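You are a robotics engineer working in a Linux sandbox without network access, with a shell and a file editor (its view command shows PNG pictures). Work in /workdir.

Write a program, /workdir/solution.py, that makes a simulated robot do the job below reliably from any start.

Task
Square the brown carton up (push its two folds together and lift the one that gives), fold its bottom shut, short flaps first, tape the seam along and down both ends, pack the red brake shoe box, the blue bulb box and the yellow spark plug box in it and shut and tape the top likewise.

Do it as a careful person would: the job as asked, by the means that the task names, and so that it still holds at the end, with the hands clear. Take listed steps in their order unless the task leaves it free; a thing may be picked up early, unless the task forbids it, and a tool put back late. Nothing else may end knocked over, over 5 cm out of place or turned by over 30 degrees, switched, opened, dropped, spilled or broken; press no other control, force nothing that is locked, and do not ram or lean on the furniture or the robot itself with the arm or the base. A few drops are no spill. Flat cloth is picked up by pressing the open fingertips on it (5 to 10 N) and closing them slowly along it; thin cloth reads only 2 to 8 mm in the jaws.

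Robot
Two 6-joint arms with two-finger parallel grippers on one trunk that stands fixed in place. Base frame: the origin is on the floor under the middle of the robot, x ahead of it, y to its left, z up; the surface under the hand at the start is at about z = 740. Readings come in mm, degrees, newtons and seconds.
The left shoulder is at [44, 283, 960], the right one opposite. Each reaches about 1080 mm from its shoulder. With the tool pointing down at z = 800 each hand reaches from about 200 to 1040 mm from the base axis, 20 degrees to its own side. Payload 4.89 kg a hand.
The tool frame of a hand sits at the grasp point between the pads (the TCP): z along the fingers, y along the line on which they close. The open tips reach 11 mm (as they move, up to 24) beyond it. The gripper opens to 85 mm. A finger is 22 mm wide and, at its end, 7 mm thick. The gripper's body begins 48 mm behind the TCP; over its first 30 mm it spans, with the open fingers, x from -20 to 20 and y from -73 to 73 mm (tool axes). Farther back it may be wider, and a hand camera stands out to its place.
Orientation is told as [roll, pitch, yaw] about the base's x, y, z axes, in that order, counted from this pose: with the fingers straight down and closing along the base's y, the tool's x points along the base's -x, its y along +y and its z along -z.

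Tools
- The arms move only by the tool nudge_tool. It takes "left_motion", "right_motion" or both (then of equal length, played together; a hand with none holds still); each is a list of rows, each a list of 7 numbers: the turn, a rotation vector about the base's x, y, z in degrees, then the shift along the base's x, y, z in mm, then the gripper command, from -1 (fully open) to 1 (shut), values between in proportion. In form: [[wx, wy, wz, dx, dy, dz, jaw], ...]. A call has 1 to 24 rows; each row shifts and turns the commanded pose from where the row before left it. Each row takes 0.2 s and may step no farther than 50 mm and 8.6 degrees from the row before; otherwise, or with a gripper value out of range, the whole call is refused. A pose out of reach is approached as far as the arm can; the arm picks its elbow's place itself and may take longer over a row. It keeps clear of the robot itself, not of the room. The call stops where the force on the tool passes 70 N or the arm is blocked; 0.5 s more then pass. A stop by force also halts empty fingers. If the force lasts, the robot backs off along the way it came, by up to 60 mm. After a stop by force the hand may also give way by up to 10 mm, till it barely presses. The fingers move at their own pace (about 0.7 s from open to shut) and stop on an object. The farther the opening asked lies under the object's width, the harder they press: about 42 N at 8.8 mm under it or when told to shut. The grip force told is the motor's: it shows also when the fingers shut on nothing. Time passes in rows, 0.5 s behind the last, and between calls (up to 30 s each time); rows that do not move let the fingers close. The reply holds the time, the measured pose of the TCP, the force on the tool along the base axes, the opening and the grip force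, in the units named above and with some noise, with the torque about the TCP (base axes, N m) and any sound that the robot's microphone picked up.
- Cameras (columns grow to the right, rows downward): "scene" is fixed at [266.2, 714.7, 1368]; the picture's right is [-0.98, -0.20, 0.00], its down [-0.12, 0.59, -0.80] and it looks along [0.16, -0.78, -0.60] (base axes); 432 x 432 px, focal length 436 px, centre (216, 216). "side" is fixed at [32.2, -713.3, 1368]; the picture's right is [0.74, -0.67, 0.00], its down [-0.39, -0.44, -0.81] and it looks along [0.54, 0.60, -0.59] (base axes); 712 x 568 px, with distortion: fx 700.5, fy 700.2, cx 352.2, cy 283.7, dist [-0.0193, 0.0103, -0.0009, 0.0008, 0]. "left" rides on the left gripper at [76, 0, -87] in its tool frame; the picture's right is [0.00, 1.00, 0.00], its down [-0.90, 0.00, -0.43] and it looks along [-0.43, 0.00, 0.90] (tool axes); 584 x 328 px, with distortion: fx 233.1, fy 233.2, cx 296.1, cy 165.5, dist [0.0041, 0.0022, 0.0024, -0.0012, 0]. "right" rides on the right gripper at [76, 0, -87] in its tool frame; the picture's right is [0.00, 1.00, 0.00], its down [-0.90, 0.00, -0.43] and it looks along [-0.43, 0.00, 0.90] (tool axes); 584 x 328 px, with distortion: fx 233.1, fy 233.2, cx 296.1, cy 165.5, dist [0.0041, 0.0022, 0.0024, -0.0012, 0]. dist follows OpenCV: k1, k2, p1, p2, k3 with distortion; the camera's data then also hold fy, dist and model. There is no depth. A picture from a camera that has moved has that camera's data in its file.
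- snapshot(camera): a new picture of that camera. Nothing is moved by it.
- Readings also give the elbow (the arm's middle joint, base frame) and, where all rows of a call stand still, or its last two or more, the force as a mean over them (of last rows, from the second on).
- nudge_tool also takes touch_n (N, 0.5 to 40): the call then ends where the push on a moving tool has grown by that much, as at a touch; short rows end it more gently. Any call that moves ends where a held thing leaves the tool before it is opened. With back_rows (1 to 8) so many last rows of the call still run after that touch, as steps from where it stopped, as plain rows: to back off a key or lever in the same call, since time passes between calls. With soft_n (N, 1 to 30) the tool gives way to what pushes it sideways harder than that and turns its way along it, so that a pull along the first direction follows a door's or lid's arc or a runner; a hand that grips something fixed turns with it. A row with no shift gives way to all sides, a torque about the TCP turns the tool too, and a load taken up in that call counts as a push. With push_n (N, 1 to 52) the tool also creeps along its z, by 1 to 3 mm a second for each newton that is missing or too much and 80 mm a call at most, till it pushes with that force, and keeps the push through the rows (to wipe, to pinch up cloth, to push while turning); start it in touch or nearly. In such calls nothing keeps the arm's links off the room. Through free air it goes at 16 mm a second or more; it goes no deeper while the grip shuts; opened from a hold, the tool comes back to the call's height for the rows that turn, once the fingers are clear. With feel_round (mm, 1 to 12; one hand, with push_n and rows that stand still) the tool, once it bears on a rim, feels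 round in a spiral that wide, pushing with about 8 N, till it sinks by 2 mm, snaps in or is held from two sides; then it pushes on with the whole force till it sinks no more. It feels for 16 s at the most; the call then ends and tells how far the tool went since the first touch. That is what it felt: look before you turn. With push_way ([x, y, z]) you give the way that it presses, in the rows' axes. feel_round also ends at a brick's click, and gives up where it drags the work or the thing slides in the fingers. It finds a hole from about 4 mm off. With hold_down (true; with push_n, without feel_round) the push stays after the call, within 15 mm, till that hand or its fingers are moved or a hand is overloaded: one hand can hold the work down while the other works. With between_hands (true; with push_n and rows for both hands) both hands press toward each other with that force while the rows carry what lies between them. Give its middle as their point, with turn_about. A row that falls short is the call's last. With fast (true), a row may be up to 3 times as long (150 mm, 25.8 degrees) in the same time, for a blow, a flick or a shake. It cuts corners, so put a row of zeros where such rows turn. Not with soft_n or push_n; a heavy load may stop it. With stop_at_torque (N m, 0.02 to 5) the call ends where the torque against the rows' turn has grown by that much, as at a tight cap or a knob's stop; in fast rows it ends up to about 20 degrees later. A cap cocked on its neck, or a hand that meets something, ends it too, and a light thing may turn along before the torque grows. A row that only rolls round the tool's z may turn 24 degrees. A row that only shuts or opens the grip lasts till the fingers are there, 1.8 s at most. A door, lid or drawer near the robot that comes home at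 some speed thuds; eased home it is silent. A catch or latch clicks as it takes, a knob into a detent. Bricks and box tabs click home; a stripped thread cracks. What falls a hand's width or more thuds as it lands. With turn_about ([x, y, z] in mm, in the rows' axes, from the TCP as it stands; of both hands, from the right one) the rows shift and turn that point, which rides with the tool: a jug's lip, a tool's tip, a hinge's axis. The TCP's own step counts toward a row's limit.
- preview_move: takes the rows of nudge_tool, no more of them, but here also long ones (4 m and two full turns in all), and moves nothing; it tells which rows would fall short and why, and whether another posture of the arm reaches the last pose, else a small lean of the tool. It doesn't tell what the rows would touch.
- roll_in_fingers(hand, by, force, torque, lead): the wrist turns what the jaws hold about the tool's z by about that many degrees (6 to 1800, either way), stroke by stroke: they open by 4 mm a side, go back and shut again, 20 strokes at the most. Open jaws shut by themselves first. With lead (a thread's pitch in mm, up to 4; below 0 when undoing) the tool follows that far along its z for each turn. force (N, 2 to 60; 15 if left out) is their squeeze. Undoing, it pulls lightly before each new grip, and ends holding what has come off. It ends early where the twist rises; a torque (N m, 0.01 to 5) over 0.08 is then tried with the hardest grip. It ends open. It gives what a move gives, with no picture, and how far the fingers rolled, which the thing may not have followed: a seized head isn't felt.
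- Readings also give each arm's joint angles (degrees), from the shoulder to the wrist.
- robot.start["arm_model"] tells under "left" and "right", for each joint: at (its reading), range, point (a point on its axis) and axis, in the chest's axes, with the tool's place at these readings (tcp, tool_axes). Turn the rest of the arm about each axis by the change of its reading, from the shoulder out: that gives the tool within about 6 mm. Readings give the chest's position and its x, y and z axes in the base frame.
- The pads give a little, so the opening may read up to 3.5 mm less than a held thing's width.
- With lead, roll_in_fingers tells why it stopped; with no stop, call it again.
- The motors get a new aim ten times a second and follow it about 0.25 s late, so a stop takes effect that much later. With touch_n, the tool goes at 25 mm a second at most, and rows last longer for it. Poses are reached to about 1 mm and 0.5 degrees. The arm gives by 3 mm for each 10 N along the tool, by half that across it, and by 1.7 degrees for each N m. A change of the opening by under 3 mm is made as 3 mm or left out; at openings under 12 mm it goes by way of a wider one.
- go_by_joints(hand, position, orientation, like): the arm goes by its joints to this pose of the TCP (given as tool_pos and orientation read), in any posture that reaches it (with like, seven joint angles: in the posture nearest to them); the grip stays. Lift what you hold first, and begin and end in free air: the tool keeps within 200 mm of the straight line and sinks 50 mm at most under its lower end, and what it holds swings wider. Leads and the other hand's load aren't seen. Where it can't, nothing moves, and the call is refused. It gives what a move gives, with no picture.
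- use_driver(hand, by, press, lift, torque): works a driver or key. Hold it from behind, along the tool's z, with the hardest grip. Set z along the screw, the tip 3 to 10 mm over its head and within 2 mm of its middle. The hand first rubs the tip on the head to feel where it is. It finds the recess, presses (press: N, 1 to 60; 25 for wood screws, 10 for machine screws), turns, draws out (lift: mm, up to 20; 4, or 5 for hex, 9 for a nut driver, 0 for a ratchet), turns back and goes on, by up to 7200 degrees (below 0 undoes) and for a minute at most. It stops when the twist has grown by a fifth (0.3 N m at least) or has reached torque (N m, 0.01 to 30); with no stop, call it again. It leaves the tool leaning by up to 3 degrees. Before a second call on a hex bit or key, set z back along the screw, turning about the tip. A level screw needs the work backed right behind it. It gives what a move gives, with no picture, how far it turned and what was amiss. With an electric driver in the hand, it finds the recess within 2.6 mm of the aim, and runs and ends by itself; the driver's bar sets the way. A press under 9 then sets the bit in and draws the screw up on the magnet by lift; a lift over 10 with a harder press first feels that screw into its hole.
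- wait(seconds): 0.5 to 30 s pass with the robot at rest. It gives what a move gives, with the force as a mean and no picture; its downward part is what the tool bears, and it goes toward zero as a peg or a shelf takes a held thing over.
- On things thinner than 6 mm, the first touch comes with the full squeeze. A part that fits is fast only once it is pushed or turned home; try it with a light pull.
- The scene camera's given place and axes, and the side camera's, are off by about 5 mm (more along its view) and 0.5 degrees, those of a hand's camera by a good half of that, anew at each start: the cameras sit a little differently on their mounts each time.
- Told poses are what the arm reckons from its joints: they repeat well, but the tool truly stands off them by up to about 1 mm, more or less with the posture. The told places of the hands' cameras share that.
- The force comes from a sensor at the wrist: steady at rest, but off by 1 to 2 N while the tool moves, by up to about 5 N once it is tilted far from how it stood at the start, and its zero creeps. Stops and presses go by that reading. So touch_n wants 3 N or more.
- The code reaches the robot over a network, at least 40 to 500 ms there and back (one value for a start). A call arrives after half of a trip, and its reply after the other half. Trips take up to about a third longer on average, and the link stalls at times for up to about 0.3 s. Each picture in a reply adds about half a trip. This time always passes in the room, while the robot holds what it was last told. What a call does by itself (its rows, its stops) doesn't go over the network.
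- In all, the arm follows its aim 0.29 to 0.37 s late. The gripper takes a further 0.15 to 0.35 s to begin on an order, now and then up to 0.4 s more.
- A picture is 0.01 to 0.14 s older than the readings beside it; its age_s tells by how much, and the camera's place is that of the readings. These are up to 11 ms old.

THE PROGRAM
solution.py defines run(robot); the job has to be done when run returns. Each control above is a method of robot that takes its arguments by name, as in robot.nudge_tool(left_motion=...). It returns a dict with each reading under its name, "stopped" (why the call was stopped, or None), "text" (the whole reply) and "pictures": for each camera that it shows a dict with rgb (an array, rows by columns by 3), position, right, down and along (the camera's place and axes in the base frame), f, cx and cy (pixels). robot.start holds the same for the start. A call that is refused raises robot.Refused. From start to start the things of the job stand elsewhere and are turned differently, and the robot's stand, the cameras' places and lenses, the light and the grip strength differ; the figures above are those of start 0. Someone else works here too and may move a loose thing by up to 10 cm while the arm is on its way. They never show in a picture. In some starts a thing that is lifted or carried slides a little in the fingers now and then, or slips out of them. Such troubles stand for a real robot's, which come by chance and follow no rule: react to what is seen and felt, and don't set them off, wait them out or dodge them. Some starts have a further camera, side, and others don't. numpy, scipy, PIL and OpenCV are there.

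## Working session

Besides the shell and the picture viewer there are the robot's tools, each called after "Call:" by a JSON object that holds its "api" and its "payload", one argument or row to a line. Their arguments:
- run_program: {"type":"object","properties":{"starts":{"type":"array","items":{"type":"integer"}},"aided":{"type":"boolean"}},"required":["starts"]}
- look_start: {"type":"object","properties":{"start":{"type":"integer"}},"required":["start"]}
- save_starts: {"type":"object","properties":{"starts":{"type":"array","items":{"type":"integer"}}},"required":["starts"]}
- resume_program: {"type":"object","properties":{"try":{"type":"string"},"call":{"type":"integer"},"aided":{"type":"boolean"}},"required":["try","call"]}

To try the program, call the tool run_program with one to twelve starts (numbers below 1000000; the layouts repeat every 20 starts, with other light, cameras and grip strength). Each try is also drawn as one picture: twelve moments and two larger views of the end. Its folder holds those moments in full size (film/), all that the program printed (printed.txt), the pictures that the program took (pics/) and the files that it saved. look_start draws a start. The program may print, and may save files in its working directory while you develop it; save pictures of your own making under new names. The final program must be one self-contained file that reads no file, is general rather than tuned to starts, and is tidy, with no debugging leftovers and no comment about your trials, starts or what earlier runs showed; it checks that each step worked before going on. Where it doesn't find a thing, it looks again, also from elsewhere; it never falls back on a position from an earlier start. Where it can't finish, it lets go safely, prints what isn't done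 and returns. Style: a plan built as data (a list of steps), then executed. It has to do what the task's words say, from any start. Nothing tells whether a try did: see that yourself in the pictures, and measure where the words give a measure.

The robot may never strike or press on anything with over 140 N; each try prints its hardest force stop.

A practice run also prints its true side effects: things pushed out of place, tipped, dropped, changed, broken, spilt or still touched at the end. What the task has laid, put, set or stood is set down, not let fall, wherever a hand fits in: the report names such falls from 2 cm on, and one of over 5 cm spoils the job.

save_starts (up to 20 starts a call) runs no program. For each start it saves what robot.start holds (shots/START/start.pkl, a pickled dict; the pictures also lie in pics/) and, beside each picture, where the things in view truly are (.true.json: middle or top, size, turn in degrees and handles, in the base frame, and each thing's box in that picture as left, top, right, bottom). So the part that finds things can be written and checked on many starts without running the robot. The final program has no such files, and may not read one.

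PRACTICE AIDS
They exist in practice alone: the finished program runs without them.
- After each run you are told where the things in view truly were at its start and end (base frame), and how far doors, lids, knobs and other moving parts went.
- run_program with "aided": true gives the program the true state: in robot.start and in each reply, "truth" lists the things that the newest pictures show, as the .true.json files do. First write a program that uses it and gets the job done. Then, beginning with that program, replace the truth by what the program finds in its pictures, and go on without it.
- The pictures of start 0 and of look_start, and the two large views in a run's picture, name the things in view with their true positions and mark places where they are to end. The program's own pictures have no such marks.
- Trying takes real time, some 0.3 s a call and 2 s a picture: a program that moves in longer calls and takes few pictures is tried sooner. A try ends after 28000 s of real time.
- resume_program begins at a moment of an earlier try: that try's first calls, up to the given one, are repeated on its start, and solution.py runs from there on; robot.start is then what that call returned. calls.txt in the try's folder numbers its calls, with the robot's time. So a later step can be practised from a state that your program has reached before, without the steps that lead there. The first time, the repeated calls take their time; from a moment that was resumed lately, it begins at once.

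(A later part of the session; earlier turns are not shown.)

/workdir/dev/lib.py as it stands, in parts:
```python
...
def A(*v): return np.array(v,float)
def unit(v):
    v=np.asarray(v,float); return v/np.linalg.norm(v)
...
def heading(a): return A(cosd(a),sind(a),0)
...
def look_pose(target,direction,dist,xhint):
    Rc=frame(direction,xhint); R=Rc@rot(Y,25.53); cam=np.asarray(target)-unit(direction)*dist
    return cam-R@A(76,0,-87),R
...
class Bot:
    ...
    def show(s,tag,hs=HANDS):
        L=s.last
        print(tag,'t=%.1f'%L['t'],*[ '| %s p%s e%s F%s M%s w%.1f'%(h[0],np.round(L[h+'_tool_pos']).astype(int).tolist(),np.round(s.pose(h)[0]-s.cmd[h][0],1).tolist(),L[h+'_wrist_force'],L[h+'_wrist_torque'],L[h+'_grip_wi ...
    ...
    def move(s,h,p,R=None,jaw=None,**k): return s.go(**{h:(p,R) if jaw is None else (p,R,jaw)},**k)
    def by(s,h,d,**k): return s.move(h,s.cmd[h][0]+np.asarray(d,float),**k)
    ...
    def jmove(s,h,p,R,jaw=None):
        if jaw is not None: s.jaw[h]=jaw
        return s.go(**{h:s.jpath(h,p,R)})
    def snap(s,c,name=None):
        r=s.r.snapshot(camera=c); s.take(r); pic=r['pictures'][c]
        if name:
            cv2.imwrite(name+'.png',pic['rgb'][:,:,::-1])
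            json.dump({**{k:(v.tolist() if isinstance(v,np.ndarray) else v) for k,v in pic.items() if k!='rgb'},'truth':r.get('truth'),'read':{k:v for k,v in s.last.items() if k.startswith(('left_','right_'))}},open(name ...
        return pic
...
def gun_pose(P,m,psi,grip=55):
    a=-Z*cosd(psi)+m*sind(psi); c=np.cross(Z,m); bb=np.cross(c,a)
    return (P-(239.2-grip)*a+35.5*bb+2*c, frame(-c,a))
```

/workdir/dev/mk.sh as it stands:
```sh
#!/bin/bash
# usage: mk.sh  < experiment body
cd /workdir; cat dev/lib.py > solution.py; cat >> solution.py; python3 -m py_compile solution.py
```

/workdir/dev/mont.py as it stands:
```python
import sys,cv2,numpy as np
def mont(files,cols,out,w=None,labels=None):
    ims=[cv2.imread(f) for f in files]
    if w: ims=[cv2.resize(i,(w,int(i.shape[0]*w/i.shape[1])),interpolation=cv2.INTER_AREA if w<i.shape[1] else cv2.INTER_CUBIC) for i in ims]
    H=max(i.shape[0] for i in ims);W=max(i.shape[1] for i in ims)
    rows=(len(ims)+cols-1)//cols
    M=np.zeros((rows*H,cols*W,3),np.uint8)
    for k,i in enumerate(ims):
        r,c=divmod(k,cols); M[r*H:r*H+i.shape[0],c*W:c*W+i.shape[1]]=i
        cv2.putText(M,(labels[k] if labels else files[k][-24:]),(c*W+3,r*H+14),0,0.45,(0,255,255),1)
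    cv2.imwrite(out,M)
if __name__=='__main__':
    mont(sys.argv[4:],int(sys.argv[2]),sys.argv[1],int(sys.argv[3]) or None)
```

Call:
{"api": "resume_program", "payload": {
  "try": "011_start2",
  "call": 24,
  "aided": true
}}

```text
start 2: the program ran to its end; ended at 69 s after 19 calls; force stops 0; side effects: spares carton left top is still touched; parcel gun is still touched; picture: runs/012_start2/film.png
truly, at the start (base frame, mm): brown carton middle [583.0, -195.0, 742.0], turned -66.0 degrees; red brake shoe box middle [582.0, 99.0, 776.0], turned 121.0 degrees; brown carton inside top [543.0, -213.0, 828.0], turned -66.0 degrees; blue bulb box middle [662.0, 141.0, 780.0], turned 118.0 degrees; yellow spark plug box middle [738.0, 180.0, 771.0], turned 114.0 degrees; brown carton back bottom flap middle [568.0, -388.0, 752.0], turned to 0.0 degrees (shut 90.0, open 0.0); brown carton right bottom flap middle [586.0, -419.0, 745.0], turned to -0.0 degrees (shut 90.0, open 0.0); brown carton back wall middle [654.0, -350.0, 752.0], turned to 178.0 degrees (shut 90.0, open 0.0); spares board middle [662.0, 141.0, 749.0], turned 118.0 degrees; red tape gun middle [667.0, -613.0, 769.0], turned 0.0 degrees; brown carton back top flap middle [739.0, -311.0, 752.0], turned to 0.0 degrees (shut 90.0, open 0.0); brown carton front bottom flap middle [498.0, -234.0, 742.0], turned to 0.0 degrees (shut 90.0, open 0.0); brown carton left bottom flap middle [487.0, -200.0, 749.0], turned to 0.0 degrees (shut 90.0, open 0.0); brown carton left wall middle [569.0, -163.0, 749.0], turned to 2.0 degrees (shut 90.0, open 0.0); brown carton front top flap middle [669.0, -156.0, 742.0], turned to 0.0 degrees (shut 90.0, open 0.0); brown carton left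 top flap middle [651.0, -126.0, 749.0], turned to 0.0 degrees (shut 90.0, open 0.0)
truly, at the end (base frame, mm): brown carton middle [584.0, -196.0, 742.0], turned -66.0 degrees; red brake shoe box middle [582.0, 99.0, 776.0], turned 121.0 degrees; blue bulb box middle [662.0, 141.0, 780.0], turned 118.0 degrees; yellow spark plug box middle [738.0, 180.0, 771.0], turned 114.0 degrees; brown carton left top flap middle [651.0, -127.0, 748.0], turned to 0.3 degrees (shut 90.0, open 0.0); red tape gun middle [693.0, -427.0, 963.0], turned 114.0 degrees; brown carton front top flap middle [669.0, -157.0, 742.0], turned to -0.0 degrees (shut 90.0, open 0.0); brown carton left wall middle [569.0, -164.0, 749.0], turned to 2.0 degrees (shut 90.0, open 0.0); brown carton left bottom flap middle [487.0, -201.0, 749.0], turned to 0.0 degrees (shut 90.0, open 0.0); brown carton front bottom flap middle [498.0, -234.0, 742.0], turned to 0.0 degrees (shut 90.0, open 0.0); spares board middle [662.0, 141.0, 749.0], turned 118.0 degrees; brown carton back top flap middle [739.0, -312.0, 752.0], turned to 0.0 degrees (shut 90.0, open 0.0); brown carton back wall middle [654.0, -351.0, 752.0], turned to 178.0 degrees (shut 90.0, open 0.0); brown carton back bottom flap middle [568.0, -389.0, 752.0], turned to 0.0 degrees (shut 90.0, open 0.0); yellow duster middle [859.0, -793.0, 762.0], its own corners [[918.0, -770.0, 745.0], [965.0, -834.0, 757.0], [809.0, -735.0, 783.0], [854.0, -703.0, 741.0]], 20% lying open
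truly, parts that move: brown carton back bottom flap turns from 90 (shut) to 0 (open) degrees: 0 at the start, 0 to 0 on the way, 0 at the end; brown carton right bottom flap turns from 90 (shut) to 0 (open) degrees: -0 at the start, -0 to -0 on the way, -0 at the end; brown carton back wall turns from 90 (shut) to 0 (open) degrees: 178 at the start, 178 to 178 on the way, 178 at the end; brown carton back top flap turns from 90 (shut) to 0 (open) degrees: 0 at the start, 0 to 0 on the way, 0 at the end; brown carton front bottom flap turns from 90 (shut) to 0 (open) degrees: 0 at the start, 0 to 0 on the way, 0 at the end; brown carton left bottom flap turns from 90 (shut) to 0 (open) degrees: 0 at the start, 0 to 0 on the way, 0 at the end; brown carton left wall turns from 90 (shut) to 0 (open) degrees: 2 at the start, 2 to 2 on the way, 2 at the end; brown carton front top flap turns from 90 (shut) to 0 (open) degrees: 0 at the start, 0 to 0 on the way, -0 at the end
up t=47.7 | r p[677, -388, 959] e[0.2, 0.5, -1.6] F[-1.5, -0.2, -6.1] M[0.17, -0.19, 0.01] w22.1 
up t=50.5 | r p[669, -370, 994] e[0.2, 0.5, -1.5] F[-1.1, -0.8, -5.3] M[0.13, -0.11, 0.1] w22.1 
on t=53.0 | r p[657, -342, 994] e[0.5, 0.7, -1.5] F[-1.6, -0.6, -5.8] M[0.17, -0.16, 0.05] w22.1 
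psi20 t=55.3 | r p[682, -398, 970] e[0.2, 0.8, -1.9] F[-1.2, 0.2, -5.3] M[0.04, -0.13, -0.04] w22.1 
psi35 t=57.7 | r p[697, -433, 940] e[0.3, 1.0, -1.5] F[-1.6, -0.1, -5.0] M[-0.04, -0.11, -0.01] w22.1 
psi45 t=59.8 | r p[706, -452, 915] e[0.2, 0.3, -1.6] F[-1.3, 0.0, -5.4] M[-0.05, -0.19, 0.0] w22.1 
  STOP 61.7 stopped in row 4 (right hand): the arm was blocked (forearm on something outside); the commanded pose is now the measured one
psi55 t=61.7 | r p[709, -459, 899] e[0.0, 0.0, 0.0] F[-1.1, -0.1, -5.9] M[-0.05, -0.26, 0.03] w22.1 stopped in row 4 (right hand): the arm was blocked (forearm on something outside); the commanded pose is now the measured one
  STOP 63.7 stopped in row 3 (right hand): the arm was blocked (forearm on something outside); the commanded pose is now the measured one
psi65 t=63.7 | r p[708, -459, 900] e[0.0, 0.0, 0.0] F[-0.3, -1.0, -5.1] M[-0.12, -0.14, 0.14] w22.1 stopped in row 3 (right hand): the arm was blocked (forearm on something outside); the commanded pose is now the measured one
pull t=65.6 | r p[702, -446, 900] e[0.1, -0.4, -0.3] F[-0.9, -0.5, -5.4] M[-0.07, -0.23, 0.07] w22.1 
away t=68.3 | r p[701, -445, 1000] e[-0.6, 0.5, 0.1] F[-0.8, -0.6, -5.2] M[-0.08, -0.18, 0.09] w22.1 
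taken
```

```bash
cd /workdir; R=runs/012_start2; python3 dev/mont.py /tmp/a.png 3 600 $R/c0.png $R/c1.png $R/away.png
```

```text
(no output)
```

View /tmp/a.png

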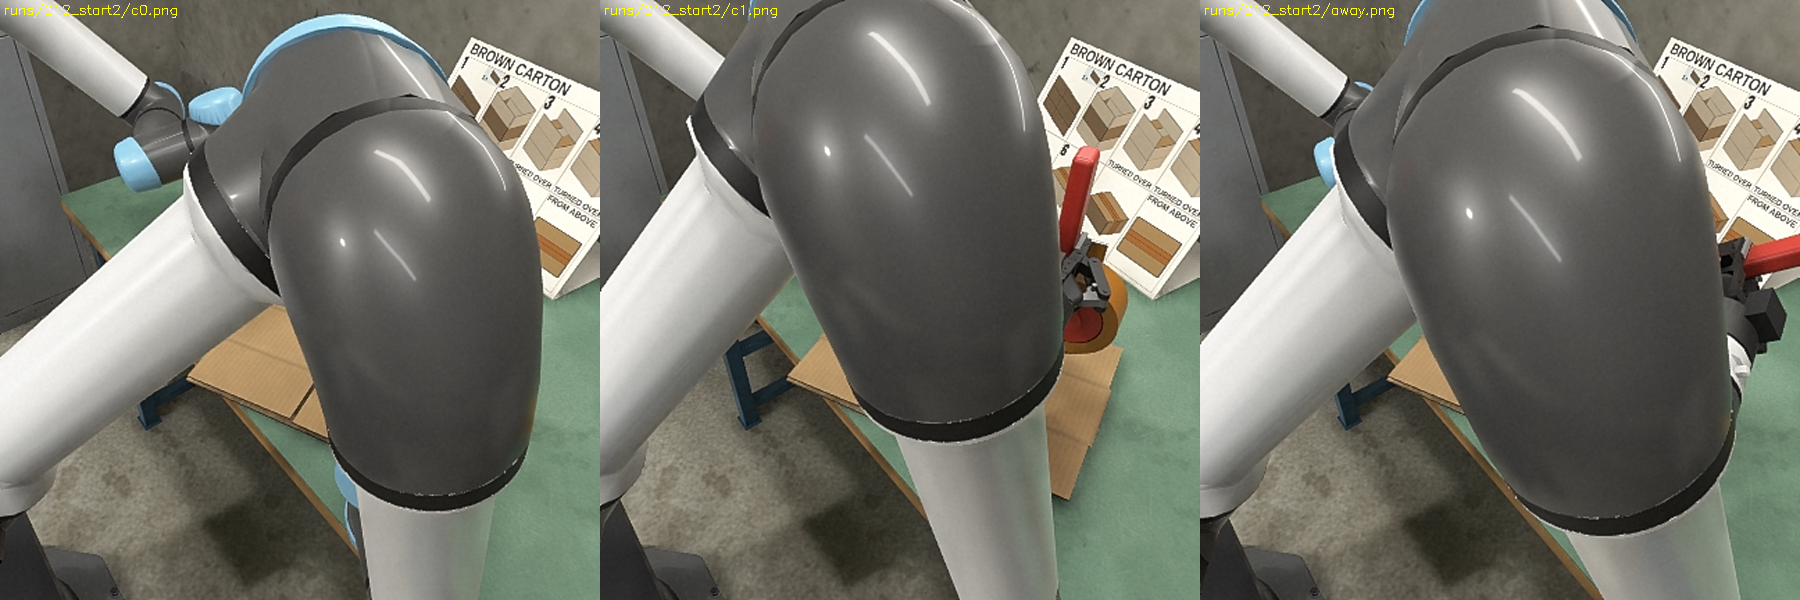

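```bash
cd /workdir; dev/mk.sh <<'EOF'
def run(robot):
    b=Bot(robot); h='right'
    u=heading(-66); m=-u; v=np.cross(Z,u)
    p,R=b.cmd[h]; P=p+R@A(184.2,35.5,2)
    b.by('left',[0,0,100])
    b.jmove('left',*look_pose(P-30*m-[0,0,20],unit(u*0.6-v*0.6-Z*0.5),230,Z),-1); b.snap('left','l0')
    b.move(h,*gun_pose(P+[0,0,50]+20*m,m,0),step=5); b.show('up',[h]);b.snap('left','l1')
    b.snap('side','s1')
EOF
```

```text
(no output)
```

Call:
{"api": "resume_program", "payload": {
  "try": "011_start2",
  "call": 24
}}

```text
start 2: the program ran to its end; ended at 58 s after 7 calls; force stops 0; side effects: parcel gun is still touched; box plug is still touched; picture: runs/013_start2/film.png
truly, at the start (base frame, mm): brown carton middle [583.0, -195.0, 742.0], turned -66.0 degrees; red brake shoe box middle [582.0, 99.0, 776.0], turned 121.0 degrees; brown carton inside top [543.0, -213.0, 828.0], turned -66.0 degrees; blue bulb box middle [662.0, 141.0, 780.0], turned 118.0 degrees; yellow spark plug box middle [738.0, 180.0, 771.0], turned 114.0 degrees; brown carton back bottom flap middle [568.0, -388.0, 752.0], turned to 0.0 degrees (shut 90.0, open 0.0); brown carton right bottom flap middle [586.0, -419.0, 745.0], turned to -0.0 degrees (shut 90.0, open 0.0); brown carton back wall middle [654.0, -350.0, 752.0], turned to 178.0 degrees (shut 90.0, open 0.0); spares board middle [662.0, 141.0, 749.0], turned 118.0 degrees; red tape gun middle [667.0, -613.0, 769.0], turned 0.0 degrees; brown carton back top flap middle [739.0, -311.0, 752.0], turned to 0.0 degrees (shut 90.0, open 0.0); brown carton front bottom flap middle [498.0, -234.0, 742.0], turned to 0.0 degrees (shut 90.0, open 0.0); brown carton left bottom flap middle [487.0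, -200.0, 749.0], turned to 0.0 degrees (shut 90.0, open 0.0); brown carton left wall middle [569.0, -163.0, 749.0], turned to 2.0 degrees (shut 90.0, open 0.0); brown carton front top flap middle [669.0, -156.0, 742.0], turned to 0.0 degrees (shut 90.0, open 0.0); brown carton left top flap middle [651.0, -126.0, 749.0], turned to 0.0 degrees (shut 90.0, open 0.0)
truly, at the end (base frame, mm): brown carton middle [583.0, -195.0, 742.0], turned -66.0 degrees; red brake shoe box middle [582.0, 99.0, 776.0], turned 121.0 degrees; brown carton inside top [543.0, -213.0, 828.0], turned -66.0 degrees; blue bulb box middle [661.0, 139.0, 780.0], turned 117.0 degrees; yellow spark plug box middle [739.0, 179.0, 771.0], turned 114.0 degrees; red tape gun middle [676.0, -386.0, 955.0], turned 146.0 degrees; brown carton back top flap middle [739.0, -311.0, 752.0], turned to 0.0 degrees (shut 90.0, open 0.0); brown carton front top flap middle [669.0, -156.0, 742.0], turned to 0.0 degrees (shut 90.0, open 0.0); brown carton left top flap middle [651.0, -126.0, 748.0], turned to 0.3 degrees (shut 90.0, open 0.0); brown carton back wall middle [654.0, -350.0, 752.0], turned to 178.0 degrees (shut 90.0, open 0.0); brown carton left wall middle [569.0, -163.0, 749.0], turned to 2.0 degrees (shut 90.0, open 0.0); brown carton back bottom flap middle [568.0, -388.0, 752.0], turned to 0.0 degrees (shut 90.0, open 0.0); brown carton front bottom flap middle [498.0, -234.0, 742.0], turned to 0.0 degrees (shut 90.0, open 0.0); brown carton left bottom flap middle [487.0, -200.0, 749.0], turned to 0.0 degrees (shut 90.0, open 0.0); carton leaflet middle [1081.0, -159.0, 873.0], turned -96.0 degrees; spares board middle [662.0, 141.0, 749.0], turned 118.0 degrees
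truly, parts that move: brown carton back bottom flap turns from 90 (shut) to 0 (open) degrees: 0 at the start, 0 to 0 on the way, 0 at the end; brown carton right bottom flap turns from 90 (shut) to 0 (open) degrees: -0 at the start, -0 to -0 on the way, -0 at the end; brown carton back wall turns from 90 (shut) to 0 (open) degrees: 178 at the start, 178 to 178 on the way, 178 at the end; brown carton back top flap turns from 90 (shut) to 0 (open) degrees: 0 at the start, 0 to 0 on the way, 0 at the end; brown carton front bottom flap turns from 90 (shut) to 0 (open) degrees: 0 at the start, 0 to 0 on the way, 0 at the end; brown carton left bottom flap turns from 90 (shut) to 0 (open) degrees: 0 at the start, 0 to 0 on the way, 0 at the end; brown carton left wall turns from 90 (shut) to 0 (open) degrees: 2 at the start, 2 to 2 on the way, 2 at the end; brown carton front top flap turns from 90 (shut) to 0 (open) degrees: 0 at the start, 0 to 0 on the way, 0 at the end
  STOP 54.2 stopped in row 3 (left hand): the arm was blocked (forearm on something outside); the commanded pose is now the measured one
up t=57.7 | r p[669, -370, 994] e[0.4, 0.2, -1.4] F[-1.3, -0.6, -5.9] M[0.17, -0.17, 0.06] w22.1
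```

```bash
cd /workdir; R=runs/013_start2; python3 dev/mont.py /tmp/a.png 3 600 $R/l0.png $R/l1.png $R/s1.png
```

```text
(no output)
```

View /tmp/a.png

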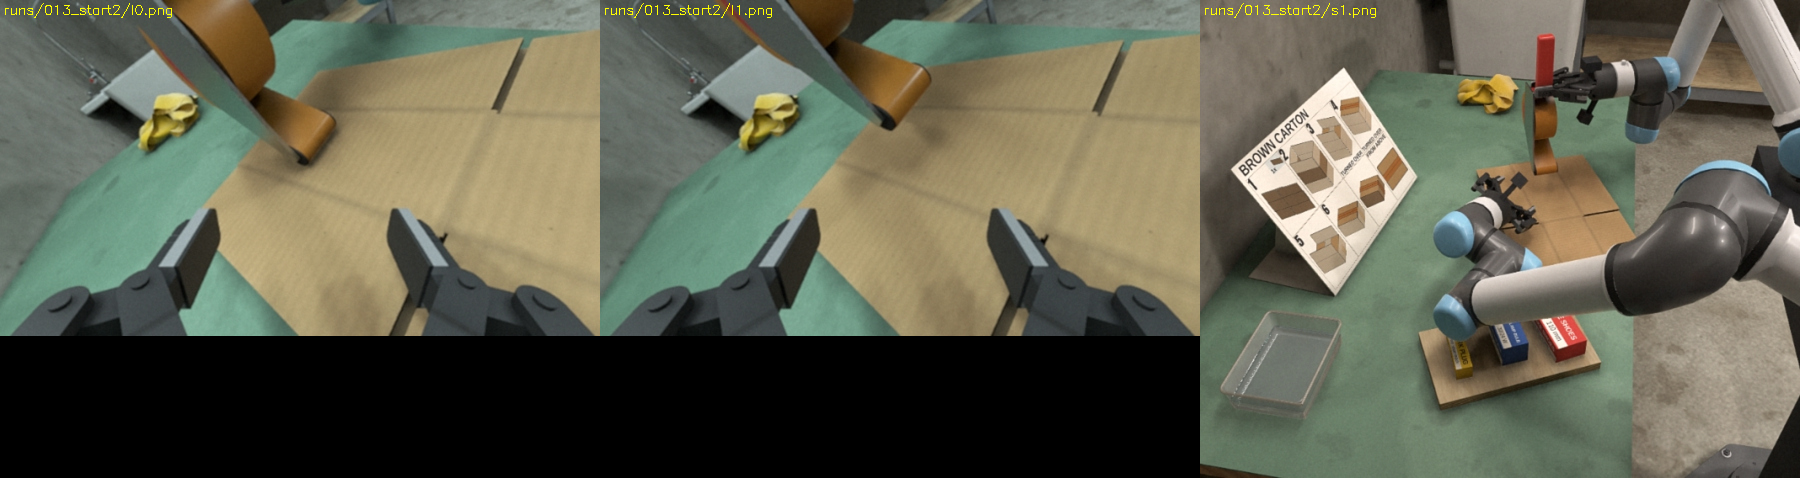

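```bash
cd /workdir && ls -la . dev runs && cat dev/lib.py
```

```text
.:
total 44
drwxr-xr-x  8 agent agent 4096 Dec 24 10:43 .
drwxr-xr-x 22 root  root  4096 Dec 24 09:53 ..
drwxr-xr-x  2 agent agent 4096 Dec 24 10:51 __pycache__
drwxr-xr-x  2 agent agent 4096 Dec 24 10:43 dev
drwxr-xr-x  2 agent agent 4096 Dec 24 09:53 pics
drwxr-xr-x 15 agent agent 4096 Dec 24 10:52 runs
drwxr-xr-x 22 agent agent 4096 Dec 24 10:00 shots
-rw-r--r--  1 agent agent 7398 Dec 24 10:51 solution.py
drwxr-xr-x  3 agent agent 4096 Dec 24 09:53 start0

dev:
total 44
drwxr-xr-x 2 agent agent 4096 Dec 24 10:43 .
drwxr-xr-x 8 agent agent 4096 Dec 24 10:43 ..
-rw-r--r-- 1 agent agent 1956 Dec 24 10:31 e_over.py
-rw-r--r-- 1 agent agent 1058 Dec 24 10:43 e_tape.py
-rw-r--r-- 1 agent agent 1575 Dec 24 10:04 geo.py
-rw-r--r-- 1 agent agent 7029 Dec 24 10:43 lib.py
-rw-r--r-- 1 agent agent 1763 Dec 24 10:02 lib0.py
-rwxr-xr-x 1 agent agent  143 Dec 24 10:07 mk.sh
-rw-r--r-- 1 agent agent  723 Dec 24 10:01 mont.py
-rw-r--r-- 1 agent agent  646 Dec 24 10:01 tab.py

runs:
total 60
drwxr-xr-x 15 agent agent 4096 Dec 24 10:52 .
drwxr-xr-x  8 agent agent 4096 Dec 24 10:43 ..
drwxr-xr-x  4 agent agent 4096 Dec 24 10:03 002_start0
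drwxr-xr-x  4 agent agent 4096 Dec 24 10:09 003_start0
drwxr-xr-x  4 agent agent 4096 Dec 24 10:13 004_start0
drwxr-xr-x  4 agent agent 4096 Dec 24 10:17 005_start0
drwxr-xr-x  4 agent agent 4096 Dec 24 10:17 005_start12
drwxr-xr-x  4 agent agent 4096 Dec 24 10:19 006_start0
drwxr-xr-x  4 agent agent 4096 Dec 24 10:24 007_start0
drwxr-xr-x  4 agent agent 4096 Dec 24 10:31 008_start15
drwxr-xr-x  4 agent agent 4096 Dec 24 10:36 009_start15
drwxr-xr-x  4 agent agent 4096 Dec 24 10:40 010_start15
drwxr-xr-x  4 agent agent 4096 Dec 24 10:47 011_start2
drwxr-xr-x  4 agent agent 4096 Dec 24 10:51 012_start2
drwxr-xr-x  4 agent agent 4096 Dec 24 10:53 013_start2
import numpy as np, cv2, json, pickle
from scipy.spatial.transform import Rotation as Rot
R0=np.diag([-1.,1.,-1.])
X,Y,Z=np.eye(3)
def A(*v): return np.array(v,float)
def unit(v):
    v=np.asarray(v,float); return v/np.linalg.norm(v)
def rot(axis,deg): return Rot.from_rotvec(unit(axis)*np.radians(deg)).as_matrix()
def rotvec(R): return Rot.from_matrix(R).as_rotvec(degrees=True)
def from_rpy(o): return Rot.from_euler('xyz',o,degrees=True).as_matrix()@R0
def to_rpy(R): return Rot.from_matrix(R@R0.T).as_euler('xyz',degrees=True)
def frame(z,x):
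    z=unit(z); x=np.asarray(x,float); x=unit(x-z*(x@z)); return np.column_stack([x,np.cross(z,x),z])
def sind(a): return np.sin(np.radians(a))
def cosd(a): return np.cos(np.radians(a))
def wrap(a,mid=0): return (a-mid+180)%360-180+mid
def heading(a): return A(cosd(a),sind(a),0)
MIR=np.diag([1.,-1.,1.])
LIM=np.array([[-170,170],[-95,112],[2,164],[-66,273],[-170,170],[-175,175]],float)
def ik(h,p,R,flip=False):
    if h=='left': p=MIR@p; R=MIR@R@MIR
    W=p-242*R[:,2]-A(60,-420,960); r=np.hypot(W[0],W[1])
    if r<135: return None
    q1=np.degrees(np.arctan2(W[1],W[0])-np.arcsin(134/r))
    B=rot(Z,-q1); W=B@W; R=B@R; z=R[:,2]
    q6=np.degrees(np.arccos(np.clip(z[1],-1,1)))*(-1 if flip else 1)
    if abs(sind(q6))<1e-3: return None
    d=np.cross(z,Y)/sind(q6); P=W-100*d; D=np.hypot(P[0],P[2])
    c=(D*D-425**2-392**2)/(2*425*392)
    if abs(c)>1: return None
    q4=np.degrees(np.arccos(c)); q2=np.degrees(np.arctan2(P[0],P[2])-np.arctan2(392*sind(q4),425+392*c))
    q5=wrap(q2+q4-np.degrees(np.arctan2(-d[2],d[0])),103.5)
    q7=np.degrees(np.arctan2(np.cross(-d,R[:,0])@z,-d@R[:,0]))
    return A(wrap(q1),wrap(q2),q4,q5,q6,q7)
def chain(h,q):
    B=rot(Z,q[0]); o=A(60,-420,960); u=A(sind(q[1]),0,cosd(q[1])); f=A(sind(q[1]+q[2]),0,cosd(q[1]+q[2]))
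    F=rot(Y,q[1]+q[2]-q[3]); d=F@X; z=F@A(0,cosd(q[4]),-sind(q[4]))
    e=425*u; w=e+392*f; w2=w+134*Y; w3=w2+100*d
    pts=dict(sh=138*Y,e1=e+138*Y,e2=e+7*Y,w1=w+7*Y,w2=w2,w3=w3,tcp=w3+242*z)
    pts={k:o+B@v for k,v in pts.items()}; R=B@frame(z,rot(z,q[5])@-d)
    if h=='left': pts={k:MIR@v for k,v in pts.items()}; R=MIR@R@MIR
    return pts,R
def look_pose(target,direction,dist,xhint):
    Rc=frame(direction,xhint); R=Rc@rot(Y,25.53); cam=np.asarray(target)-unit(direction)*dist
    return cam-R@A(76,0,-87),R
def jaw_for(w): return 1-2*w/85.
HANDS=('left','right')
class Bot:
    def __init__(s,robot):
        s.r=robot; s.last=robot.start; s.cmd={h:s.pose(h) for h in HANDS}
        s.jaw={h:(1 if s.last[h+'_finger_force']>10 else float(np.clip(jaw_for(s.last[h+'_grip_width']),-1,1))) for h in HANDS}; s.T={}; s.take(s.last)
    def take(s,r):
        s.last={**s.last,**r,'stopped':r['stopped'] if 'left_tool_pos' in r else s.last['stopped']}
        for t in r.get('truth',[]) or []: s.T[t['name'].replace('brown carton ','')]=t
    def pose(s,h): return np.array(s.last[h+'_tool_pos'],float), from_rpy(s.last[h+'_orientation'])
    def force(s,h): return np.array(s.last[h+'_wrist_force'])
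    def show(s,tag,hs=HANDS):
        L=s.last
        print(tag,'t=%.1f'%L['t'],*[ '| %s p%s e%s F%s M%s w%.1f'%(h[0],np.round(L[h+'_tool_pos']).astype(int).tolist(),np.round(s.pose(h)[0]-s.cmd[h][0],1).tolist(),L[h+'_wrist_force'],L[h+'_wrist_torque'],L[h+'_grip_width']) for h in hs], L['stopped'] or '', *[l for l in L['text'].split('\n') if 'sound' in l or 'hear' in l])
    def go(s,left=None,right=None,step=45,ang=8,**k):
        """left/right: lists of (p,R[,jaw]) of equal length"""
        W={h:w for h,w in (('left',left),('right',right)) if w is not None}
        W={h:([w] if isinstance(w,tuple) else w) for h,w in W.items()}
        cur=dict(s.cmd); jaw=dict(s.jaw); seq=[]
        for i in range(max(len(w) for w in W.values())):
            D={}
            for h,w in W.items():
                t=w[min(i,len(w)-1)]
                p=cur[h][0] if t[0] is None else np.asarray(t[0],float); R=cur[h][1] if t[1] is None else t[1]
                if len(t)>2: jaw[h]=t[2]
                D[h]=(p-cur[h][0],rotvec(R@cur[h][1].T))
            n=int(max(1,*[np.ceil(max(np.linalg.norm(d)/step,np.linalg.norm(w)/ang)-1e-6) for d,w in D.values()]))
            for j in range(n):
                row={}
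                for h,(d,w) in D.items():
                    cur[h]=(cur[h][0]+d/n,Rot.from_rotvec(w/n,degrees=True).as_matrix()@cur[h][1])
                    row[h]=([*map(float,w/n),*map(float,d/n),float(jaw[h])],cur[h])
                seq.append(row)
        for i in range(0,len(seq),24):
            part=seq[i:i+24]
            s.take(s.r.nudge_tool(**{h+'_motion':[r[h][0] for r in part] for h in W},**k))
            for h in W: s.cmd[h]=part[-1][h][1]; s.jaw[h]=part[-1][h][0][6]
            if s.last['stopped'] or 'push_n' in k or 'soft_n' in k:
                for h in W: s.cmd[h]=s.pose(h)
            if s.last['stopped']:
                if 'touch_n' not in k: print('  STOP',s.last['t'],s.last['stopped'][:130])
                break
        return s.last
    def move(s,h,p,R=None,jaw=None,**k): return s.go(**{h:(p,R) if jaw is None else (p,R,jaw)},**k)
    def by(s,h,d,**k): return s.move(h,s.cmd[h][0]+np.asarray(d,float),**k)
    def grip(s,h,j,n=1): return s.go(**{h:[(None,None,j)]*n})
    def wait(s,t=0.5): s.take(s.r.wait(seconds=t))
    def joints(s,h,p,R,flip=False):
        q=ik(h,p,R,flip); like=[q[0],q[1],0,*q[2:]]
        s.take(s.r.go_by_joints(hand=h,position=list(map(float,p)),orientation=list(map(float,to_rpy(R))),like=list(map(float,like)))); s.cmd[h]=(np.array(p,float),R)
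    def jpath(s,h,p,R):
        p0,Ra=s.cmd[h]; q0=ik(h,p0,Ra); q1=ik(h,np.asarray(p,float),R); n=int(np.abs(q1-q0).max()/5)+2
        return [(p0+(p-p0)*t,chain(h,q0+(q1-q0)*t)[1]) for t in np.linspace(0,1,n)[1:]]
    def jmove(s,h,p,R,jaw=None):
        if jaw is not None: s.jaw[h]=jaw
        return s.go(**{h:s.jpath(h,p,R)})
    def snap(s,c,name=None):
        r=s.r.snapshot(camera=c); s.take(r); pic=r['pictures'][c]
        if name:
            cv2.imwrite(name+'.png',pic['rgb'][:,:,::-1])
            json.dump({**{k:(v.tolist() if isinstance(v,np.ndarray) else v) for k,v in pic.items() if k!='rgb'},'truth':r.get('truth'),'read':{k:v for k,v in s.last.items() if k.startswith(('left_','right_'))}},open(name+'.json','w'))
        return pic
    def tr(s,*names):
        for n,t in s.T.items():
            if any(k in n for k in names): print('    ',n,t.get('centre'),*[(k,t[k]) for k in ('now','yaw','tilt','handles','foot_top_z') if k in t and not (k=='handles' and 'flap' in n)])
    def angles(s): print('    ',s.T.get('brown carton',{}).get('centre'),s.T.get('brown carton',{}).get('yaw'),s.T.get('brown carton',{}).get('tilt'),{''.join(w[0] for w in n.split()):t['now'] for n,t in s.T.items() if 'now' in t and t in s.last['truth']})
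def tip_len(w): return np.sqrt(56.8**2-(w/2-5.44)**2)-32.2
TABLE=740.

def gun_pose(P,m,psi,grip=55):
    a=-Z*cosd(psi)+m*sind(psi); c=np.cross(Z,m); bb=np.cross(c,a)
    return (P-(239.2-grip)*a+35.5*bb+2*c, frame(-c,a))
```

```bash
cd /workdir && cat dev/e_over.py && echo ------- && cat dev/e_tape.py && echo ---- && cat dev/geo.py dev/mont.py dev/mk.sh && tail -n 60 solution.py
```

```text
def run(robot):
    b=Bot(robot)
    c=b.T['brown carton']; u=heading(c['yaw']); v=np.cross(Z,u); O=A(*c['centre'][:2],TABLE)
    w=60; L=tip_len(w); j=jaw_for(w)
    def hand(side,s,z,t):
        R=frame(-Z*cosd(t)-side*u*sind(t),side*u)
        return (O+s*u+z*Z-R@A(-11,0,L),R,j)
    def rep(tag):
        f=b.force('right'); fl=b.force('left'); b.snap('scene',tag); print(tag,np.round([f@u,f[2],fl@u,fl[2]],1).tolist(),round(180-b.T['back wall']['now'],1),b.T['brown carton']['tilt'],np.round((A(*b.T['brown carton']['centre'])-O)@u),b.last['stopped'])
    b.go(left=hand(-1,-135,150,0),right=hand(1,305,150,0))
    b.go(left=hand(-1,-132,1,0),right=hand(1,302,1,0),step=30)
    b.go(left=hand(-1,-121+16,1,0),right=hand(1,290-16,1,0),step=4)
    def st(th,first=True):
        t=np.clip(th-65,0,40)
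        ov=np.interp(th,[3,8,15,25],[16,16,8,0])
        l=hand(-1,-121+ov+22*sind(t)/np.tan(np.radians(min(max(th,30),110)))-np.interp(th,[20,70],[0,3]),1+22*sind(t),t)
        r=np.interp(th,[3,33,90],[162,152,150])
        if th<=90: return l,hand(1,120+170*cosd(th)-ov+3.5*sind(th),max(1,170*sind(th)-8-min(th,30)*0.3),0)
        return l,hand(1,120+153*cosd(th)+3.5*sind(th),153*sind(th)-3.5*cosd(th)+3.5*(th-90)/90,0)
    def sweep(a,c,hs=HANDS):
        S=[st(x) for x in np.linspace(a,c,int(abs(c-a)/3)+2)[1:]]
        b.go(**{h:[s[i] for s in S] for i,h in enumerate(HANDS) if h in hs})
    sweep(3,110); rep('t110')
    p,R=b.cmd['left']; b.move('left',p-300*R[:,2]); rep('alone')
    for top in (125,150,174):
        sweep(110 if top==125 else 112,top,['right']); rep('t%d'%top)
        if top==125: sweep(top,112,['right']); continue
        sweep(top,20,['right']); b.by('right',u*30); rep('free%d'%top); b.wait(20); rep('w')
        if top==174: break
        O=A(*b.T['brown carton']['centre'][:2],TABLE)
        l=st(100)[0]; b.move('left',l[0]-100*l[1][:,2],l[1]); b.go(left=l); sweep(20,112,['right']); b.move('left',p-300*R[:,2],R)
-------
def run(robot):
    b=Bot(robot); h='right'
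    g=b.T['red tape gun']; a=heading(g['yaw']); H=np.array(g['handles'][0])
    c=b.T['brown carton']; u=heading(c['yaw']); v=np.cross(Z,u); O=A(*c['centre'][:2],TABLE)
    R=frame(-Z,a); P=H+55*a+[0,0,2]
    b.jmove(h,P+[0,0,130],R,jaw_for(55)); b.move(h,P,step=30); b.grip(h,1); b.by(h,[0,0,200],step=20); b.snap(h,'held')
    m=-u; S=O+260*u+10*v+A(0,0,13+12.5)
    b.jmove(h,*gun_pose(S+[0,0,80],m,0)); b.wait(1); b.show('up',[h]); print(b.last['right_joint angles']); b.snap('side','up'); b.tr('gun')
    b.jmove('left',O-90*u+90*v+[0,0,130],frame(-Z*cosd(20)+u*sind(20),-u),1); b.by('left',[0,0,-85]); b.by('left',[0,0,-25],touch_n=5); b.by('left',[0,0,-8]); b.show('hold',['left'])
    b.snap('left','l0')
    b.move(h,*gun_pose(S+[0,0,10],m,0)); b.by(h,[0,0,-20],touch_n=4); b.show('touch',[h]); print(b.pose(h)[0]-gun_pose(S,m,0)[0])
    b.by(h,[0,0,-2]); b.show('press',[h])
    for i in range(4):
        b.by(h,m*20,step=5); b.show('drag',[h])
    b.snap('left','l1'); b.snap('side','s1'); b.tr('gun')
----
import numpy as np, cv2, pickle, json
def load(path):
    if path.endswith('.pkl'): return pickle.load(open(path,'rb'))
    d=json.load(open(path.replace('.png','.json'))); d={k:(np.array(v) if isinstance(v,list) else v) for k,v in d.items()}
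    d['rgb']=cv2.imread(path)[:,:,::-1].copy(); return d
def project(pic,P):
    P=np.asarray(P,float)-pic['position']
    z=P@pic['along']; x=P@pic['right']/z; y=P@pic['down']/z
    if 'dist' in pic:
        k1,k2,p1,p2,k3=pic['dist']; r2=x*x+y*y; g=1+r2*(k1+r2*(k2+r2*k3))
        x,y=x*g+2*p1*x*y+p2*(r2+2*x*x), y*g+p1*(r2+2*y*y)+2*p2*x*y
    return np.stack([pic['cx']+pic['f']*x, pic['cy']+pic.get('fy',pic['f'])*y],-1)
def ortho(pic,o,ex,ey,w,h,res,grid=10):
    """o: centre; ex: picture right; ey: picture up"""
    a=(np.arange(int(w/res))*res-w/2); b=(h/2-np.arange(int(h/res))*res)
    P=np.asarray(o,float)+a[None,:,None]*np.asarray(ex,float)+b[:,None,None]*np.asarray(ey,float)
    uv=project(pic,P).astype(np.float32)-0.5
    im=cv2.remap(pic['rgb'][:,:,::-1],uv[...,0],uv[...,1],cv2.INTER_CUBIC)
    if grid:
        ov=im.copy()
        for t in np.arange(-1000,1000,grid):
            c=int((t+w/2)/res); r=int((h/2-t)/res)
            cv2.line(ov,(c,0),(c,im.shape[0]),(255,255,0),1); cv2.line(ov,(0,r),(im.shape[1],r),(255,255,0),1)
        im=cv2.addWeighted(ov,0.25,im,0.75,0)
        for t in np.arange(-1000,1000,grid*2):
            c=int((t+w/2)/res); r=int((h/2-t)/res)
            cv2.putText(im,str(t),(c+1,10),0,0.35,(255,255,255),1); cv2.putText(im,str(t),(0,r-1),0,0.35,(255,255,255),1)
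    return im
import sys,cv2,numpy as np
def mont(files,cols,out,w=None,labels=None):
    ims=[cv2.imread(f) for f in files]
    if w: ims=[cv2.resize(i,(w,int(i.shape[0]*w/i.shape[1])),interpolation=cv2.INTER_AREA if w<i.shape[1] else cv2.INTER_CUBIC) for i in ims]
    H=max(i.shape[0] for i in ims);W=max(i.shape[1] for i in ims)
    rows=(len(ims)+cols-1)//cols
    M=np.zeros((rows*H,cols*W,3),np.uint8)
    for k,i in enumerate(ims):
        r,c=divmod(k,cols); M[r*H:r*H+i.shape[0],c*W:c*W+i.shape[1]]=i
        cv2.putText(M,(labels[k] if labels else files[k][-24:]),(c*W+3,r*H+14),0,0.45,(0,255,255),1)
    cv2.imwrite(out,M)
if __name__=='__main__':
    mont(sys.argv[4:],int(sys.argv[2]),sys.argv[1],int(sys.argv[3]) or None)
#!/bin/bash
# usage: mk.sh  < experiment body
cd /workdir; cat dev/lib.py > solution.py; cat >> solution.py; python3 -m py_compile solution.py
            D={}
            for h,w in W.items():
                t=w[min(i,len(w)-1)]
                p=cur[h][0] if t[0] is None else np.asarray(t[0],float); R=cur[h][1] if t[1] is None else t[1]
                if len(t)>2: jaw[h]=t[2]
                D[h]=(p-cur[h][0],rotvec(R@cur[h][1].T))
            n=int(max(1,*[np.ceil(max(np.linalg.norm(d)/step,np.linalg.norm(w)/ang)-1e-6) for d,w in D.values()]))
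            for j in range(n):
                row={}
                for h,(d,w) in D.items():
                    cur[h]=(cur[h][0]+d/n,Rot.from_rotvec(w/n,degrees=True).as_matrix()@cur[h][1])
                    row[h]=([*map(float,w/n),*map(float,d/n),float(jaw[h])],cur[h])
                seq.append(row)
        for i in range(0,len(seq),24):
            part=seq[i:i+24]
            s.take(s.r.nudge_tool(**{h+'_motion':[r[h][0] for r in part] for h in W},**k))
            for h in W: s.cmd[h]=part[-1][h][1]; s.jaw[h]=part[-1][h][0][6]
            if s.last['stopped'] or 'push_n' in k or 'soft_n' in k:
                for h in W: s.cmd[h]=s.pose(h)
            if s.last['stopped']:
                if 'touch_n' not in k: print('  STOP',s.last['t'],s.last['stopped'][:130])
                break
        return s.last
    def move(s,h,p,R=None,jaw=None,**k): return s.go(**{h:(p,R) if jaw is None else (p,R,jaw)},**k)
    def by(s,h,d,**k): return s.move(h,s.cmd[h][0]+np.asarray(d,float),**k)
    def grip(s,h,j,n=1): return s.go(**{h:[(None,None,j)]*n})
    def wait(s,t=0.5): s.take(s.r.wait(seconds=t))
    def joints(s,h,p,R,flip=False):
        q=ik(h,p,R,flip); like=[q[0],q[1],0,*q[2:]]
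        s.take(s.r.go_by_joints(hand=h,position=list(map(float,p)),orientation=list(map(float,to_rpy(R))),like=list(map(float,like)))); s.cmd[h]=(np.array(p,float),R)
    def jpath(s,h,p,R):
        p0,Ra=s.cmd[h]; q0=ik(h,p0,Ra); q1=ik(h,np.asarray(p,float),R); n=int(np.abs(q1-q0).max()/5)+2
        return [(p0+(p-p0)*t,chain(h,q0+(q1-q0)*t)[1]) for t in np.linspace(0,1,n)[1:]]
    def jmove(s,h,p,R,jaw=None):
        if jaw is not None: s.jaw[h]=jaw
        return s.go(**{h:s.jpath(h,p,R)})
    def snap(s,c,name=None):
        r=s.r.snapshot(camera=c); s.take(r); pic=r['pictures'][c]
        if name:
            cv2.imwrite(name+'.png',pic['rgb'][:,:,::-1])
            json.dump({**{k:(v.tolist() if isinstance(v,np.ndarray) else v) for k,v in pic.items() if k!='rgb'},'truth':r.get('truth'),'read':{k:v for k,v in s.last.items() if k.startswith(('left_','right_'))}},open(name+'.json','w'))
        return pic
    def tr(s,*names):
        for n,t in s.T.items():
            if any(k in n for k in names): print('    ',n,t.get('centre'),*[(k,t[k]) for k in ('now','yaw','tilt','handles','foot_top_z') if k in t and not (k=='handles' and 'flap' in n)])
    def angles(s): print('    ',s.T.get('brown carton',{}).get('centre'),s.T.get('brown carton',{}).get('yaw'),s.T.get('brown carton',{}).get('tilt'),{''.join(w[0] for w in n.split()):t['now'] for n,t in s.T.items() if 'now' in t and t in s.last['truth']})
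def tip_len(w): return np.sqrt(56.8**2-(w/2-5.44)**2)-32.2
TABLE=740.

def gun_pose(P,m,psi,grip=55):
    a=-Z*cosd(psi)+m*sind(psi); c=np.cross(Z,m); bb=np.cross(c,a)
    return (P-(239.2-grip)*a+35.5*bb+2*c, frame(-c,a))
def run(robot):
    b=Bot(robot); h='right'
    u=heading(-66); m=-u; v=np.cross(Z,u)
    p,R=b.cmd[h]; P=p+R@A(184.2,35.5,2)
    b.by('left',[0,0,100])
    b.jmove('left',*look_pose(P-30*m-[0,0,20],unit(u*0.6-v*0.6-Z*0.5),230,Z),-1); b.snap('left','l0')
    b.move(h,*gun_pose(P+[0,0,50]+20*m,m,0),step=5); b.show('up',[h]);b.snap('left','l1')
    b.snap('side','s1')
```

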